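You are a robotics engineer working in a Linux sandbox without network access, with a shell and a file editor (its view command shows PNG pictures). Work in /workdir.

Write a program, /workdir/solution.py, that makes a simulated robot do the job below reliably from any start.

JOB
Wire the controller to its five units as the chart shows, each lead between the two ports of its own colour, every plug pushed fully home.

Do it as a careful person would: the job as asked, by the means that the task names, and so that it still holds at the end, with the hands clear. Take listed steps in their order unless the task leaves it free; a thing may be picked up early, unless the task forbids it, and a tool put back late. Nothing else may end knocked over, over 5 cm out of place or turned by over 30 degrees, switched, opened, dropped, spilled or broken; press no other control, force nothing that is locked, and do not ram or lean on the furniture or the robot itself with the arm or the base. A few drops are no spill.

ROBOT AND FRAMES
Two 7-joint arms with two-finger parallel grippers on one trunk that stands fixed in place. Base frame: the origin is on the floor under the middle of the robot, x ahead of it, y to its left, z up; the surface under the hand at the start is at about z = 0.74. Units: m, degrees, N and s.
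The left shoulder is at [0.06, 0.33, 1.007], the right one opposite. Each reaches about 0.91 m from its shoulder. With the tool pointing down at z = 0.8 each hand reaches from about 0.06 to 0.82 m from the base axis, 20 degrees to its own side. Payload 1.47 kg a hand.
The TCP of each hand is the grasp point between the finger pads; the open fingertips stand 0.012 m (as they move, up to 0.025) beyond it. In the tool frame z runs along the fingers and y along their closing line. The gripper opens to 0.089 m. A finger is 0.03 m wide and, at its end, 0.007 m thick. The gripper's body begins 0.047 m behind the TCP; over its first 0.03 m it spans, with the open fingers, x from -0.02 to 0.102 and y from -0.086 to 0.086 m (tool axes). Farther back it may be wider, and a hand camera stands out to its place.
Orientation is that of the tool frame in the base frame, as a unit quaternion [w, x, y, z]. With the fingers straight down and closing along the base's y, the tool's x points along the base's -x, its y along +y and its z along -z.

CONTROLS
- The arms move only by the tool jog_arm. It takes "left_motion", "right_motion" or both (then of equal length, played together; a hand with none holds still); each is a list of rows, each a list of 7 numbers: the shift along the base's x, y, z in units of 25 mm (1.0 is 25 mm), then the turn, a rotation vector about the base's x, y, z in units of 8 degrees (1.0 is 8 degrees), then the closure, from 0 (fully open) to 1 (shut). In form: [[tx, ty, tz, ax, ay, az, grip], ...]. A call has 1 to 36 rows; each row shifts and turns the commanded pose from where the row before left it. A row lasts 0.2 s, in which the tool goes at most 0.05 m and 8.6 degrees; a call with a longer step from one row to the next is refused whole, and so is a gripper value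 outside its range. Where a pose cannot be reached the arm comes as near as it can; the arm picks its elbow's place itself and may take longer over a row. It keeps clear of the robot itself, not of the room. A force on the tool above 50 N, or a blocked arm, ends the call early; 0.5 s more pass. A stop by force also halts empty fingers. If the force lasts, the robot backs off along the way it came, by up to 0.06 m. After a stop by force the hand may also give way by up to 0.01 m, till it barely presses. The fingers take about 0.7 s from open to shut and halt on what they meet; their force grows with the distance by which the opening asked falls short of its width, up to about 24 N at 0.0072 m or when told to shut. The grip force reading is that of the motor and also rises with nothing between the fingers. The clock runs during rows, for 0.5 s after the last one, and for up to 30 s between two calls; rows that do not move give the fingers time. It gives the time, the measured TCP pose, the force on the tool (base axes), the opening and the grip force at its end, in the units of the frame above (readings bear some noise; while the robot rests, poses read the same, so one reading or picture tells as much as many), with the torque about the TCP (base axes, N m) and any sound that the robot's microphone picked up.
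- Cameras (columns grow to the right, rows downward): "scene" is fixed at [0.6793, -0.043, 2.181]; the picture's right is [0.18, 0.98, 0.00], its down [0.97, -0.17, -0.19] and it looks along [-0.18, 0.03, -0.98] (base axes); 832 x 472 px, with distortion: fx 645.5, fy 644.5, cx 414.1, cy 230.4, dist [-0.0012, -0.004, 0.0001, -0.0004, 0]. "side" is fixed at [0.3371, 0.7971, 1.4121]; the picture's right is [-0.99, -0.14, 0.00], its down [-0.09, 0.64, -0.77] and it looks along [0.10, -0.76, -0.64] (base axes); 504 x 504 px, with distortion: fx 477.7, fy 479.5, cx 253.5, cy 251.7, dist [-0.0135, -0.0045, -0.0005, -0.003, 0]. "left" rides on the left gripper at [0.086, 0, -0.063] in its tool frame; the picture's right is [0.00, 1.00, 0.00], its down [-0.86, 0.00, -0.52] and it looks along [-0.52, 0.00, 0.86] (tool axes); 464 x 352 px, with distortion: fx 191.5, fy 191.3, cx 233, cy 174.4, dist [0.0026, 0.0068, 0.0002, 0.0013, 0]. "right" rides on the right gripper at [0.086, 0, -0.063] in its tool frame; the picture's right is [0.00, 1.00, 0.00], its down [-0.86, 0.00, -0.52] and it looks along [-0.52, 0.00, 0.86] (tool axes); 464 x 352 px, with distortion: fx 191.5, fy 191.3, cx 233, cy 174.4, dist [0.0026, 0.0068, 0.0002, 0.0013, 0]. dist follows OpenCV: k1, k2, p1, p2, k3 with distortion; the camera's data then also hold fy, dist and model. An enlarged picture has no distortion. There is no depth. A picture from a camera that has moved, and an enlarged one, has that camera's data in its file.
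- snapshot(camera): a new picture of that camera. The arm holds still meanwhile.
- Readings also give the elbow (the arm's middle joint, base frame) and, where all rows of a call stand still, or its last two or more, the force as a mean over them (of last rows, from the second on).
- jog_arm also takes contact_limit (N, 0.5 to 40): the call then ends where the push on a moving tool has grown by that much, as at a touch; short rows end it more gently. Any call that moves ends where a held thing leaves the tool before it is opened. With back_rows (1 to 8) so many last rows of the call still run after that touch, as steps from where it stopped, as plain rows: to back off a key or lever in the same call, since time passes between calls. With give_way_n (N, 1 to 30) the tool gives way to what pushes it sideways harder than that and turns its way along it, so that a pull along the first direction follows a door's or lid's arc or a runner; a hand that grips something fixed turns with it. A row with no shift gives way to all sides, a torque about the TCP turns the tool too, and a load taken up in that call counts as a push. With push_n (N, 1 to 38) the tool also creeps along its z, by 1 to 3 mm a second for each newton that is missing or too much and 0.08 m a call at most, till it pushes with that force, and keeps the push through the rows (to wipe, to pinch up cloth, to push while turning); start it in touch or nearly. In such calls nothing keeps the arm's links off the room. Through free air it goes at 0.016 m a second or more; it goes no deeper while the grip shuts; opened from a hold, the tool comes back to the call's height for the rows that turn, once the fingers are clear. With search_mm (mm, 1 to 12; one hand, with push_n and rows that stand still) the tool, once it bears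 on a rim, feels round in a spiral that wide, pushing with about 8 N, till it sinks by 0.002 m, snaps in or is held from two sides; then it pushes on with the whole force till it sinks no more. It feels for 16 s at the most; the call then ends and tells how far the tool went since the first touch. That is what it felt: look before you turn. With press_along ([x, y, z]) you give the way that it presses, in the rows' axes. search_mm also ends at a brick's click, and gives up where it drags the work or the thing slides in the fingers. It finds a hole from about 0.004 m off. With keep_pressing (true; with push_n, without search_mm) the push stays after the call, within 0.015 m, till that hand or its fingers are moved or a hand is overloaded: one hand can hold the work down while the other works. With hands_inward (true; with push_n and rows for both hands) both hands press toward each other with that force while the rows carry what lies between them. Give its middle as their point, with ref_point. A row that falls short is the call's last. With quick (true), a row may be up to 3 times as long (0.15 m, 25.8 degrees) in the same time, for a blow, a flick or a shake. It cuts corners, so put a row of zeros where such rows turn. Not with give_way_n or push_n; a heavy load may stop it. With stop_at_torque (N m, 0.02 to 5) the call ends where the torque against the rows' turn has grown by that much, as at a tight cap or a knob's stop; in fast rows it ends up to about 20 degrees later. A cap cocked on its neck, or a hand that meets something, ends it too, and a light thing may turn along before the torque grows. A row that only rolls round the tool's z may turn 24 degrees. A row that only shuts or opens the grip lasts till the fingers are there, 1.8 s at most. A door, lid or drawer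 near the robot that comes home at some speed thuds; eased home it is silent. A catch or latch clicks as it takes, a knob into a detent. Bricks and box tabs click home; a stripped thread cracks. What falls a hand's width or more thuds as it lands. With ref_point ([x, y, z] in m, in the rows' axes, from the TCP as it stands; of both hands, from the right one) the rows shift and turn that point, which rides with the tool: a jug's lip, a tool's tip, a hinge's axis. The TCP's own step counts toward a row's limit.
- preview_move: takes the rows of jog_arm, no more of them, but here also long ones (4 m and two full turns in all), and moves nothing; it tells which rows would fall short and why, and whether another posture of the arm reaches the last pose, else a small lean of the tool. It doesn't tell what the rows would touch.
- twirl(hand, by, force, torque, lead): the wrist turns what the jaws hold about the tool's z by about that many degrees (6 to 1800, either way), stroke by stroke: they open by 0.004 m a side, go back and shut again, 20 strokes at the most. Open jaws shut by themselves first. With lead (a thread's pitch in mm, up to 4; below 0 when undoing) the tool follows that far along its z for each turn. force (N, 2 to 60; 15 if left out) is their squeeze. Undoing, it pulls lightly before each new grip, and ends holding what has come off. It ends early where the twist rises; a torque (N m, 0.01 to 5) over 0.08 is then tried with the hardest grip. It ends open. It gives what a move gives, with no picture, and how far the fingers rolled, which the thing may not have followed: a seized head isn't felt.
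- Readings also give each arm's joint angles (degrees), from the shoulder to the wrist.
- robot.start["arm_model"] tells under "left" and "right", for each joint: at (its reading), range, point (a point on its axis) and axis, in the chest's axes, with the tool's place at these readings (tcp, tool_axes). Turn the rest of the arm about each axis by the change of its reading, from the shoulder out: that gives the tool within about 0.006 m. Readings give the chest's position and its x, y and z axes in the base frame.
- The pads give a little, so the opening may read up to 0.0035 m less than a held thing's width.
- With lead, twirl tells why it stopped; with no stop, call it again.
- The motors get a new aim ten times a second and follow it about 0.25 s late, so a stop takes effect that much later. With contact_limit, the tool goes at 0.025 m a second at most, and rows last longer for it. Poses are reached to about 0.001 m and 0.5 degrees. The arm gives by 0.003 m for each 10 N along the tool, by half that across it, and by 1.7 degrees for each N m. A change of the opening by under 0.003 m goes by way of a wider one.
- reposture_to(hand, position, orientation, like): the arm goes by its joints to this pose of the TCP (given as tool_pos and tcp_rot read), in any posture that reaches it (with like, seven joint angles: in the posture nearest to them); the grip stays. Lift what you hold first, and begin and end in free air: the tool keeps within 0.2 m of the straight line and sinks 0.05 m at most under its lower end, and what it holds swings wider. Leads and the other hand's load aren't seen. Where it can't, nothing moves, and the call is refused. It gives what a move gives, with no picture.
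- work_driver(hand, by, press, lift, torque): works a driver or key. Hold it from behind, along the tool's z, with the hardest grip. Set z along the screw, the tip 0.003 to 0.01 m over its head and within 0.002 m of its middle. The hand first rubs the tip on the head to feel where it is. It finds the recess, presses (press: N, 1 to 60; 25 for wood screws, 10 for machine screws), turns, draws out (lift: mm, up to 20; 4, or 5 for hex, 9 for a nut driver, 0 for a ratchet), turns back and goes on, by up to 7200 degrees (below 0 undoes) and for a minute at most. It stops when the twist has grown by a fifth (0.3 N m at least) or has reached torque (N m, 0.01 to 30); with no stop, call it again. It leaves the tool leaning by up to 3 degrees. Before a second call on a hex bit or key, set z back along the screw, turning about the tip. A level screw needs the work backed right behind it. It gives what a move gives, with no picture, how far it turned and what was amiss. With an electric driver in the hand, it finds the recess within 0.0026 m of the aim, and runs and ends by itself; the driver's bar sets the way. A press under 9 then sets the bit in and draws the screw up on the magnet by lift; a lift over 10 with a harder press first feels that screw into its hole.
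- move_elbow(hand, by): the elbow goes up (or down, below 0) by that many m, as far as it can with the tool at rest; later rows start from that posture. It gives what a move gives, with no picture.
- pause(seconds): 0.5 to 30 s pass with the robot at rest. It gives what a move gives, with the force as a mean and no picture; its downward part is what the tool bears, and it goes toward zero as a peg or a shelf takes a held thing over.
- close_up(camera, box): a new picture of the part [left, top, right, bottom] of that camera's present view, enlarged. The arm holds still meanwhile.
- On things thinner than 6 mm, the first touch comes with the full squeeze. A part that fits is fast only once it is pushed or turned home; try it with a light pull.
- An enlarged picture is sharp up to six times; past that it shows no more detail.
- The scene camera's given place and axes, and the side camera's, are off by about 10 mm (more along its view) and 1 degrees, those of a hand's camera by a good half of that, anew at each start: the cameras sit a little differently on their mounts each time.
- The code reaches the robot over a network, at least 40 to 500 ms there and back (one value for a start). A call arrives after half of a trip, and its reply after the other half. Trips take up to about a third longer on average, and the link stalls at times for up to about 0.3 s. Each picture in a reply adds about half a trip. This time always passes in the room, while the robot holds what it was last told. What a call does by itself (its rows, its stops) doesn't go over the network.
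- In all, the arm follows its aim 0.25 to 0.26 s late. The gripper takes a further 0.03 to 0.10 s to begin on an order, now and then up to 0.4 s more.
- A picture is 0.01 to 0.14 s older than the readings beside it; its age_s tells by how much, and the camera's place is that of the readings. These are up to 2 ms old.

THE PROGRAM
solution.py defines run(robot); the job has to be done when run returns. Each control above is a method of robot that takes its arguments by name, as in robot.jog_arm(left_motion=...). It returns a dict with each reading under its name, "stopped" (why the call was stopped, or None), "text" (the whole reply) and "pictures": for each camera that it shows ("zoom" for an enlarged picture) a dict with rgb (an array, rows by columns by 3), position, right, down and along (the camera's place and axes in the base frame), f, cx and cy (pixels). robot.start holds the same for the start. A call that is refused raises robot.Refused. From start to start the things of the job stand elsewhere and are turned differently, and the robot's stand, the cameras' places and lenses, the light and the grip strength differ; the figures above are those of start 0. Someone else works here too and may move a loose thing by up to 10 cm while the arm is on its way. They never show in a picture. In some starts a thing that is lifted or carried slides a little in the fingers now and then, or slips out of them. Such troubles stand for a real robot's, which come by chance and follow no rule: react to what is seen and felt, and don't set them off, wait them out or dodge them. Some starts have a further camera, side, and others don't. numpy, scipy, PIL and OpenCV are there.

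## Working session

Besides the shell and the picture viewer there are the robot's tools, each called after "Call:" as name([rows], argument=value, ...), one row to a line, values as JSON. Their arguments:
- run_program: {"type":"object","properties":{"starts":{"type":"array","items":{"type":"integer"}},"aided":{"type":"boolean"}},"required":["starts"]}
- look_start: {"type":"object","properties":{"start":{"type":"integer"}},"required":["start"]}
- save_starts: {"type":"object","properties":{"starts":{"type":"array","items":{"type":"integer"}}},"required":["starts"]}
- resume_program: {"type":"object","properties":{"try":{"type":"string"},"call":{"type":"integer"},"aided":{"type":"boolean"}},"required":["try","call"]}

Start 0 reads:
t: 0.0
left_tool_pos: [0.4147, 0.2051, 1.036]
left_tcp_rot: [0.0, 0.0, 1.0, 0.0]
left_ft_force: [-0.6, -0.4, -0.5]
left_moment: [-0.02, -0.05, -0.03]
left_width: 0.089
left_gripper_force: 0.0
left_joint angles: [70.8, -28.3, -41.7, 124.8, -18.9, 77.8, -143.2]
left_elbow: [0.0598, 0.4393, 1.2839]
right_tool_pos: [0.4292, -0.1729, 1.0109]
right_tcp_rot: [0.0, 0.0, 1.0, 0.0]
right_ft_force: [0.2, 0.6, -1.0]
right_moment: [0.03, -0.03, 0.01]
right_width: 0.0887
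right_gripper_force: 0.1
right_joint angles: [82.4, -24.9, -50.8, 124.1, -20.0, 73.2, -139.7]
right_elbow: [0.0898, -0.4266, 1.2868]
chest position: [0.0001, -0.0001, 1.0069]
chest axes: [[1.0, 0.0004, 0.0], [-0.0004, 1.0, 0.0], [0.0, 0.0, 1.0]]
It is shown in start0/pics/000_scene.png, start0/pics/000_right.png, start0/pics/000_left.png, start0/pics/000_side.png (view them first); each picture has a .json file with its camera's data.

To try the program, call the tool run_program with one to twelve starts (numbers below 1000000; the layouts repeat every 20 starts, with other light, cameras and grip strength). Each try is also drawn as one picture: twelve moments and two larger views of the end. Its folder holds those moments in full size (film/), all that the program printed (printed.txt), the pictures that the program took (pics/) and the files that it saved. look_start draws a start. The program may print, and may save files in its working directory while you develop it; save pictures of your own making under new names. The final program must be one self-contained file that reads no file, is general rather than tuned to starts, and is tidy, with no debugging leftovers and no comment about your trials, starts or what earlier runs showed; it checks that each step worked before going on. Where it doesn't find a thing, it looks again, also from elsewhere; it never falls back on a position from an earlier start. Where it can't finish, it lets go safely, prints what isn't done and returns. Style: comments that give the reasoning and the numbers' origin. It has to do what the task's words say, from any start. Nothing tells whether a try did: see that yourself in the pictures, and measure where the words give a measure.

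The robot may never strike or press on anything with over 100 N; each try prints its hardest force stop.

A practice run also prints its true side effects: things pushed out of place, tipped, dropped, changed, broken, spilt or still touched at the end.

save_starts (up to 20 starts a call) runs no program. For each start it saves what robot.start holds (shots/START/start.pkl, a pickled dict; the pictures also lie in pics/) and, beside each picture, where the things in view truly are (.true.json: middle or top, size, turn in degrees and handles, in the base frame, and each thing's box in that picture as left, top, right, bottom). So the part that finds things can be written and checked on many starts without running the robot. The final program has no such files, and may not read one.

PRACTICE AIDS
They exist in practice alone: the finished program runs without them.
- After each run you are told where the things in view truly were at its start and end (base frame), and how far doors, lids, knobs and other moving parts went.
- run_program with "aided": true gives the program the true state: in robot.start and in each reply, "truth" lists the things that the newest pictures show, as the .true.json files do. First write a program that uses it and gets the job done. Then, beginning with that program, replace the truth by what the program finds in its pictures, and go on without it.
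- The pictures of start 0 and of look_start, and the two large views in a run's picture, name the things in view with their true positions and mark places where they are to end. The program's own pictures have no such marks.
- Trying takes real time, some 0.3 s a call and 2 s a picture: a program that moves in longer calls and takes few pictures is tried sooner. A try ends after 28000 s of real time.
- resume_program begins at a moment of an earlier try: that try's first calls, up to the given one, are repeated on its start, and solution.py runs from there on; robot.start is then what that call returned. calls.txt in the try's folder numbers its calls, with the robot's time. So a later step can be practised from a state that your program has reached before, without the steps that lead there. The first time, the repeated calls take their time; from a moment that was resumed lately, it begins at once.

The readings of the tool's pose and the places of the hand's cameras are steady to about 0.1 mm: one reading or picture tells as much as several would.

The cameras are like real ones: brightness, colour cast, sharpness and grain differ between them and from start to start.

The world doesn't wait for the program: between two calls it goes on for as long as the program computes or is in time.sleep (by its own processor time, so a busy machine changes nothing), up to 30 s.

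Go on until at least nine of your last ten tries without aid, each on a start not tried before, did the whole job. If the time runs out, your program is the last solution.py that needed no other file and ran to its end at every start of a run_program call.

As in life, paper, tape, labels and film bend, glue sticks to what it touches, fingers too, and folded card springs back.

```bash
cd /workdir; ls -laR . | head -50; cat start0/pics/*.json | head -150; nproc; free -g; python3 -c "import sys, cv2, numpy, scipy; print(sys.version, cv2.__version__, numpy.__version__, scipy.__version__)"
```

```text
.:
total 16
drwxr-xr-x  4 agent agent 4096 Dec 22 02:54 .
drwxr-xr-x 22 root  root  4096 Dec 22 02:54 ..
drwxr-xr-x  2 agent agent 4096 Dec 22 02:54 pics
drwxr-xr-x  3 agent agent 4096 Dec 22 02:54 start0

./pics:
total 8
drwxr-xr-x 2 agent agent 4096 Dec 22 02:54 .
drwxr-xr-x 4 agent agent 4096 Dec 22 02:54 ..

./start0:
total 12
drwxr-xr-x 3 agent agent 4096 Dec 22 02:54 .
drwxr-xr-x 4 agent agent 4096 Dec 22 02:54 ..
drwxr-xr-x 2 agent agent 4096 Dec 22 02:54 pics

./start0/pics:
total 1304
drwxr-xr-x 2 agent agent   4096 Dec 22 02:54 .
drwxr-xr-x 3 agent agent   4096 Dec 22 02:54 ..
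-rw-r--r-- 1 agent agent    270 Jan  1  1970 000_left.json
-rw-r--r-- 1 agent agent 215639 Jan  1  1970 000_left.png
-rw-r--r-- 1 agent agent    271 Jan  1  1970 000_right.json
-rw-r--r-- 1 agent agent 225281 Jan  1  1970 000_right.png
-rw-r--r-- 1 agent agent    275 Jan  1  1970 000_scene.json
-rw-r--r-- 1 agent agent 519114 Jan  1  1970 000_scene.png
-rw-r--r-- 1 agent agent    276 Jan  1  1970 000_side.json
-rw-r--r-- 1 agent agent 343544 Jan  1  1970 000_side.png
{"position": [0.3291, 0.2055, 1.0989], "right": [-0.002, 1.0, 0.0013], "down": [0.8552, 0.001, 0.5182], "along": [0.5182, 0.0021, -0.8552], "f": 191.5, "cx": 233.0, "cy": 174.4, "fy": 191.3, "dist": [0.0026, 0.0068, 0.0002, 0.0013, 0], "model": "radial", "age_s": 0.028}{"position": [0.3436, -0.1729, 1.0745], "right": [-0.002, 1.0, 0.0012], "down": [0.8553, 0.0011, 0.5183], "along": [0.5183, 0.002, -0.8553], "f": 191.5, "cx": 233.0, "cy": 174.4, "fy": 191.3, "dist": [0.0026, 0.0068, 0.0002, 0.0013, 0], "model": "radial", "age_s": 0.045}{"position": [0.6793, -0.043, 2.181], "right": [0.1764, 0.9843, 0.0], "down": [0.9669, -0.1733, -0.1874], "along": [-0.1845, 0.0331, -0.9823], "f": 645.5, "cx": 414.1, "cy": 230.4, "fy": 644.5, "dist": [-0.0012, -0.004, 0.0001, -0.0004, 0], "model": "radial", "age_s": 0.037}{"position": [0.3371, 0.7971, 1.4121], "right": [-0.9906, -0.137, 0.0], "down": [-0.0881, 0.6369, -0.7659], "along": [0.1049, -0.7587, -0.643], "f": 477.7, "cx": 253.5, "cy": 251.7, "fy": 479.5, "dist": [-0.0135, -0.0045, -0.0005, -0.003, 0], "model": "radial", "age_s": 0.02}2
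               total        used        free      shared  buff/cache   available
Mem:               3           0           3           0           0           3
Swap:              0           0           0
3.13.15 (main, Aug  5 2026, 12:25:43) [GCC 15.3.0] 4.12.0 2.3.5 1.16.1
```

View /workdir/start0/pics/000_scene.png

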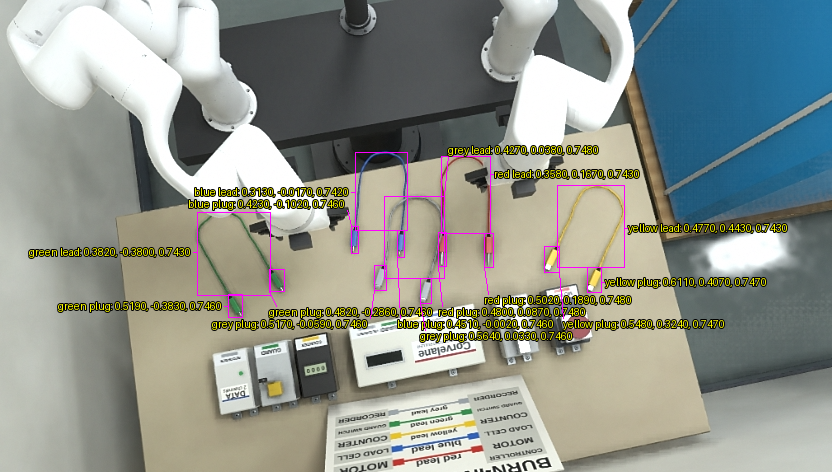

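View /workdir/start0/pics/000_right.png

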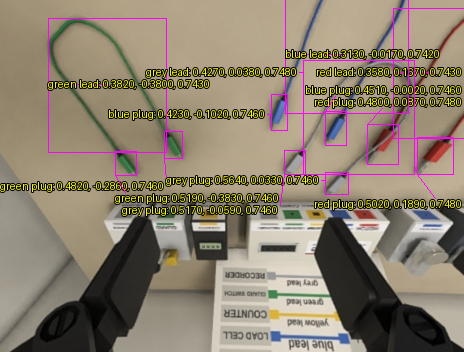

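View /workdir/start0/pics/000_left.png

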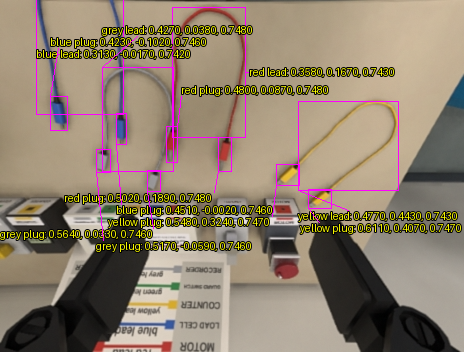

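View /workdir/start0/pics/000_side.png

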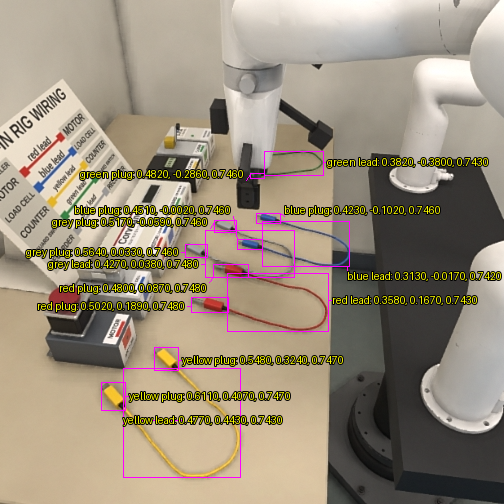

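Call:
save_starts(starts=[0,1,2,3,4,5,6,7,8,9,10,11,12,13,14,15,16,17,18,19])

```text
shots/0: start.pkl, pics/000_scene.true.json, pics/000_right.true.json, pics/000_left.true.json, pics/000_side.true.json
shots/1: start.pkl, pics/000_scene.true.json, pics/000_right.true.json, pics/000_left.true.json, pics/000_side.true.json
shots/2: start.pkl, pics/000_scene.true.json, pics/000_right.true.json, pics/000_left.true.json, pics/000_side.true.json
shots/3: start.pkl, pics/000_scene.true.json, pics/000_right.true.json, pics/000_left.true.json, pics/000_side.true.json
shots/4: start.pkl, pics/000_scene.true.json, pics/000_right.true.json, pics/000_left.true.json, pics/000_side.true.json
shots/5: start.pkl, pics/000_scene.true.json, pics/000_right.true.json, pics/000_left.true.json, pics/000_side.true.json
shots/6: start.pkl, pics/000_scene.true.json, pics/000_right.true.json, pics/000_left.true.json, pics/000_side.true.json
shots/7: start.pkl, pics/000_scene.true.json, pics/000_right.true.json, pics/000_left.true.json, pics/000_side.true.json
shots/8: start.pkl, pics/000_scene.true.json, pics/000_right.true.json, pics/000_left.true.json, pics/000_side.true.json
shots/9: start.pkl, pics/000_scene.true.json, pics/000_right.true.json, pics/000_left.true.json, pics/000_side.true.json
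shots/10: start.pkl, pics/000_scene.true.json, pics/000_right.true.json, pics/000_left.true.json, pics/000_side.true.json
shots/11: start.pkl, pics/000_scene.true.json, pics/000_right.true.json, pics/000_left.true.json, pics/000_side.true.json
shots/12: start.pkl, pics/000_scene.true.json, pics/000_right.true.json, pics/000_left.true.json, pics/000_side.true.json
shots/13: start.pkl, pics/000_scene.true.json, pics/000_right.true.json, pics/000_left.true.json, pics/000_side.true.json
shots/14: start.pkl, pics/000_scene.true.json, pics/000_right.true.json, pics/000_left.true.json, pics/000_side.true.json
shots/15: start.pkl, pics/000_scene.true.json, pics/000_right.true.json, pics/000_left.true.json, pics/000_side.true.json
shots/16: start.pkl, pics/000_scene.true.json, pics/000_right.true.json, pics/000_left.true.json, pics/000_side.true.json
shots/17: start.pkl, pics/000_scene.true.json, pics/000_right.true.json, pics/000_left.true.json, pics/000_side.true.json
shots/18: start.pkl, pics/000_scene.true.json, pics/000_right.true.json, pics/000_left.true.json, pics/000_side.true.json
shots/19: start.pkl, pics/000_scene.true.json, pics/000_right.true.json, pics/000_left.true.json, pics/000_side.true.json
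```

```bash
cd /workdir; ls shots/0/pics; cat shots/0/pics/000_scene.true.json; echo; python3 -c "
import pickle
d=pickle.load(open('shots/0/start.pkl','rb'))
for k,v in d.items():
    if k=='pictures':
        for c,p in v.items(): print(c,{kk:(vv.shape if kk=='rgb' else vv) for kk,vv in p.items()})
    else: print(k,repr(v))
"
```

```text
000_left.json
000_left.png
000_left.true.json
000_right.json
000_right.png
000_right.true.json
000_scene.json
000_scene.png
000_scene.true.json
000_side.json
000_side.png
000_side.true.json
{"time_s": 0.0, "things": [{"name": "red lead", "centre": [0.358, 0.167, 0.743], "corners": [[0.291, 0.141, 0.742], [0.445, 0.095, 0.748], [0.467, 0.196, 0.748], [0.299, 0.214, 0.742]], "top_z": 0.748, "box": [441, 156, 490, 233]}, {"name": "red plug", "centre": [0.502, 0.189, 0.748], "size": [0.016, 0.016, 0.076], "yaw": -102.0, "tilt": 90, "foot_top_z": [0.74, 0.756], "box": [484, 233, 493, 267]}, {"name": "red plug", "centre": [0.48, 0.087, 0.748], "size": [0.016, 0.016, 0.076], "yaw": -102.0, "tilt": 90, "foot_top_z": [0.74, 0.756], "box": [438, 232, 446, 266]}, {"name": "blue lead", "centre": [0.313, -0.017, 0.742], "corners": [[0.24, -0.031, 0.741], [0.396, -0.094, 0.746], [0.424, 0.006, 0.746], [0.256, 0.035, 0.742]], "top_z": 0.746, "box": [355, 152, 407, 230]}, {"name": "blue plug", "centre": [0.451, -0.002, 0.746], "size": [0.013, 0.013, 0.06], "yaw": -106.0, "tilt": 90, "foot_top_z": [0.74, 0.753], "box": [397, 230, 404, 257]}, {"name": "blue plug", "centre": [0.423, -0.102, 0.746], "size": [0.013, 0.013, 0.06], "yaw": -106.0, "tilt": 90, "foot_top_z": [0.74, 0.753], "box": [351, 226, 358, 253]}, {"name": "yellow lead", "centre": [0.477, 0.443, 0.743], "corners": [[0.404, 0.447, 0.742], [0.526, 0.34, 0.747], [0.589, 0.423, 0.747], [0.453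, 0.51, 0.742]], "top_z": 0.747, "box": [557, 185, 624, 267]}, {"name": "yellow plug", "centre": [0.611, 0.407, 0.747], "size": [0.016, 0.014, 0.059], "yaw": -127.0, "tilt": 90, "foot_top_z": [0.74, 0.754], "box": [587, 267, 601, 292]}, {"name": "yellow plug", "centre": [0.548, 0.324, 0.747], "size": [0.016, 0.014, 0.059], "yaw": -127.0, "tilt": 90, "foot_top_z": [0.74, 0.754], "box": [544, 246, 559, 272]}, {"name": "green lead", "centre": [0.382, -0.38, 0.743], "corners": [[0.307, -0.372, 0.742], [0.335, -0.439, 0.742], [0.495, -0.392, 0.746], [0.458, -0.295, 0.746]], "top_z": 0.746, "box": [197, 212, 270, 295]}, {"name": "green plug", "centre": [0.482, -0.286, 0.746], "size": [0.013, 0.013, 0.056], "yaw": -69.0, "tilt": 90, "foot_top_z": [0.74, 0.753], "box": [269, 269, 284, 291]}, {"name": "green plug", "centre": [0.519, -0.383, 0.746], "size": [0.013, 0.013, 0.056], "yaw": -69.0, "tilt": 90, "foot_top_z": [0.74, 0.753], "box": [228, 294, 242, 317]}, {"name": "grey lead", "centre": [0.427, 0.038, 0.748], "corners": [[0.354, 0.028, 0.746], [0.494, -0.048, 0.746], [0.541, 0.045, 0.746], [0.388, 0.097, 0.749]], "top_z": 0.758, "box": [384, 196, 444, 278]}, {"name": "grey plug", "centre": [0.564, 0.033, 0.746], "size": [0.017, 0.012, 0.055], "yaw": -117.0, "tilt": 90, "foot_top_z": [0.74, 0.752], "box": [420, 278, 431, 303]}, {"name": "grey plug", "centre": [0.517, -0.059, 0.746], "size": [0.017, 0.012, 0.055], "yaw": -117.0, "tilt": 90, "foot_top_z": [0.74, 0.752], "box": [374, 265, 386, 290]}]}
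stopped None
text 't: 0.0\nleft_tool_pos: [0.4147, 0.2051, 1.036]\nleft_tcp_rot: [0.0, 0.0, 1.0, 0.0]\nleft_ft_force: [-0.6, -0.4, -0.5]\nleft_moment: [-0.02, -0.05, -0.03]\nleft_width: 0.089\nleft_gripper_force: 0.0\nleft_joint angles: [70.8, -28.3, -41.7, 124.8, -18.9, 77.8, -143.2]\nleft_elbow: [0.0598, 0.4393, 1.2839]\nright_tool_pos: [0.4292, -0.1729, 1.0109]\nright_tcp_rot: [0.0, 0.0, 1.0, 0.0]\nright_ft_force: [0.2, 0.6, -1.0]\nright_moment: [0.03, -0.03, 0.01]\nright_width: 0.0887\nright_gripper_force: 0.1\nright_joint angles: [82.4, -24.9, -50.8, 124.1, -20.0, 73.2, -139.7]\nright_elbow: [0.0898, -0.4266, 1.2868]\nchest position: [0.0001, -0.0001, 1.0069]\nchest axes: [[1.0, 0.0004, 0.0], [-0.0004, 1.0, 0.0], [0.0, 0.0, 1.0]]'
t 0.0
left_tool_pos [0.4147, 0.2051, 1.036]
left_tcp_rot [0.0, 0.0, 1.0, 0.0]
left_ft_force [-0.6, -0.4, -0.5]
left_moment [-0.02, -0.05, -0.03]
left_width 0.089
left_gripper_force 0.0
left_joint angles [70.8, -28.3, -41.7, 124.8, -18.9, 77.8, -143.2]
left_elbow [0.0598, 0.4393, 1.2839]
right_tool_pos [0.4292, -0.1729, 1.0109]
right_tcp_rot [0.0, 0.0, 1.0, 0.0]
right_ft_force [0.2, 0.6, -1.0]
right_moment [0.03, -0.03, 0.01]
right_width 0.0887
right_gripper_force 0.1
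right_joint angles [82.4, -24.9, -50.8, 124.1, -20.0, 73.2, -139.7]
right_elbow [0.0898, -0.4266, 1.2868]
chest position [0.0001, -0.0001, 1.0069]
chest axes [[1.0, 0.0004, 0.0], [-0.0004, 1.0, 0.0], [0.0, 0.0, 1.0]]
scene {'position': array([ 0.6793, -0.043 ,  2.181 ]), 'right': array([0.1764, 0.9843, 0.    ]), 'down': array([ 0.9669, -0.1733, -0.1874]), 'along': array([-0.1845,  0.0331, -0.9823]), 'f': 645.5, 'cx': 414.1, 'cy': 230.4, 'fy': 644.5, 'dist': array([-0.0012, -0.004 ,  0.0001, -0.0004,  0.    ]), 'model': 'radial', 'age_s': 0.037, 'rgb': (472, 832, 3)}
right {'position': array([ 0.3436, -0.1729,  1.0745]), 'right': array([-0.002 ,  1.    ,  0.0012]), 'down': array([0.8553, 0.0011, 0.5183]), 'along': array([ 0.5183,  0.002 , -0.8553]), 'f': 191.5, 'cx': 233.0, 'cy': 174.4, 'fy': 191.3, 'dist': array([0.0026, 0.0068, 0.0002, 0.0013, 0.    ]), 'model': 'radial', 'age_s': 0.045, 'rgb': (352, 464, 3)}
left {'position': array([0.3291, 0.2055, 1.0989]), 'right': array([-0.002 ,  1.    ,  0.0013]), 'down': array([0.8552, 0.001 , 0.5182]), 'along': array([ 0.5182,  0.0021, -0.8552]), 'f': 191.5, 'cx': 233.0, 'cy': 174.4, 'fy': 191.3, 'dist': array([0.0026, 0.0068, 0.0002, 0.0013, 0.    ]), 'model': 'radial', 'age_s': 0.028, 'rgb': (352, 464, 3)}
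side {'position': array([0.3371, 0.7971, 1.4121]), 'right': array([-0.9906, -0.137 ,  0.    ]), 'down': array([-0.0881,  0.6369, -0.7659]), 'along': array([ 0.1049, -0.7587, -0.643 ]), 'f': 477.7, 'cx': 253.5, 'cy': 251.7, 'fy': 479.5, 'dist': array([-0.0135, -0.0045, -0.0005, -0.003 ,  0.    ]), 'model': 'radial', 'age_s': 0.02, 'rgb': (504, 504, 3)}
arm_model {'left': {'at': [70.78, -28.34, -41.71, 124.8, -18.85, 77.8, -143.18], 'range': [[-175.0, 175.0], [-116.0, 118.0], [-175.0, 175.0], [-3.0, 181.0], [-175.0, 175.0], [-95.0, 178.0], [-175.0, 175.0]], 'point': [[0.06, 0.33, 0.0], [0.06, 0.33, 0.0], [0.0142, 0.4613, 0.2579], [0.0586, 0.4402, 0.2765], [0.354, 0.2505, 0.2758], [0.354, 0.2505, 0.2758], [0.4149, 0.205, 0.1788]], 'axis': [[0.0, 0.0, -1.0], [0.9443, 0.3292, 0.0], [0.1563, -0.4482, -0.8802], [0.5122, 0.7987, -0.3158], [-0.7827, 0.5855, 0.2113], [0.599, 0.8008, 0.0], [0.0, 0.0, 1.0]], 'slides': [False, False, False, False, False, False, False], 'tcp': [0.4149, 0.205, 0.029], 'tool_axes': [[-1.0, -0.0004, 0.0], [-0.0004, 1.0, 0.0], [0.0, 0.0, -1.0]]}, 'right': {'at': [82.36, -24.91, -50.79, 124.14, -19.95, 73.22, -139.72], 'range': [[-175.0, 175.0], [-116.0, 118.0], [-175.0, 175.0], [-3.0, 181.0], [-175.0, 175.0], [-95.0, 178.0], [-175.0, 175.0]], 'point': [[0.06, -0.33, 0.0], [0.06, -0.33, 0.0], [0.0436, -0.4523, 0.2657], [0.0879, -0.4279, 0.2797], [0.3711, -0.2224, 0.2506], [0.3711, -0.2224, 0.2506], [0.4291, -0.1732, 0.1537]], 'axis': [[0.0, 0.0, 1.0], [-0.9911, 0.133, 0.0], [-0.056, -0.4175, 0.9069], [-0.533, 0.7806, 0.3264], [0.7302, 0.6193, -0.2886], [-0.6469, 0.7626, -0.0003], [0.0003, -0.0001, -1.0]], 'slides': [False, False, False, False, False, False, False], 'tcp': [0.4292, -0.1732, 0.0039], 'tool_axes': [[-1.0, -0.0004, -0.0003], [-0.0004, 1.0, -0.0001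], [0.0003, -0.0001, -1.0]]}}
```

```bash
cd /workdir; mkdir -p work; python3 -c "
import cv2, numpy as np
for g in range(5):
    ims=[cv2.imread(f'shots/{i}/pics/000_scene.png') for i in range(g*4,g*4+4)]
    for i,im in enumerate(ims): cv2.putText(im,str(g*4+i),(10,30),0,1,(0,0,255),2)
    cv2.imwrite(f'work/scenes{g}.png',np.vstack([np.hstack(ims[:2]),np.hstack(ims[2:])]))
"
```

```text
(no output)
```

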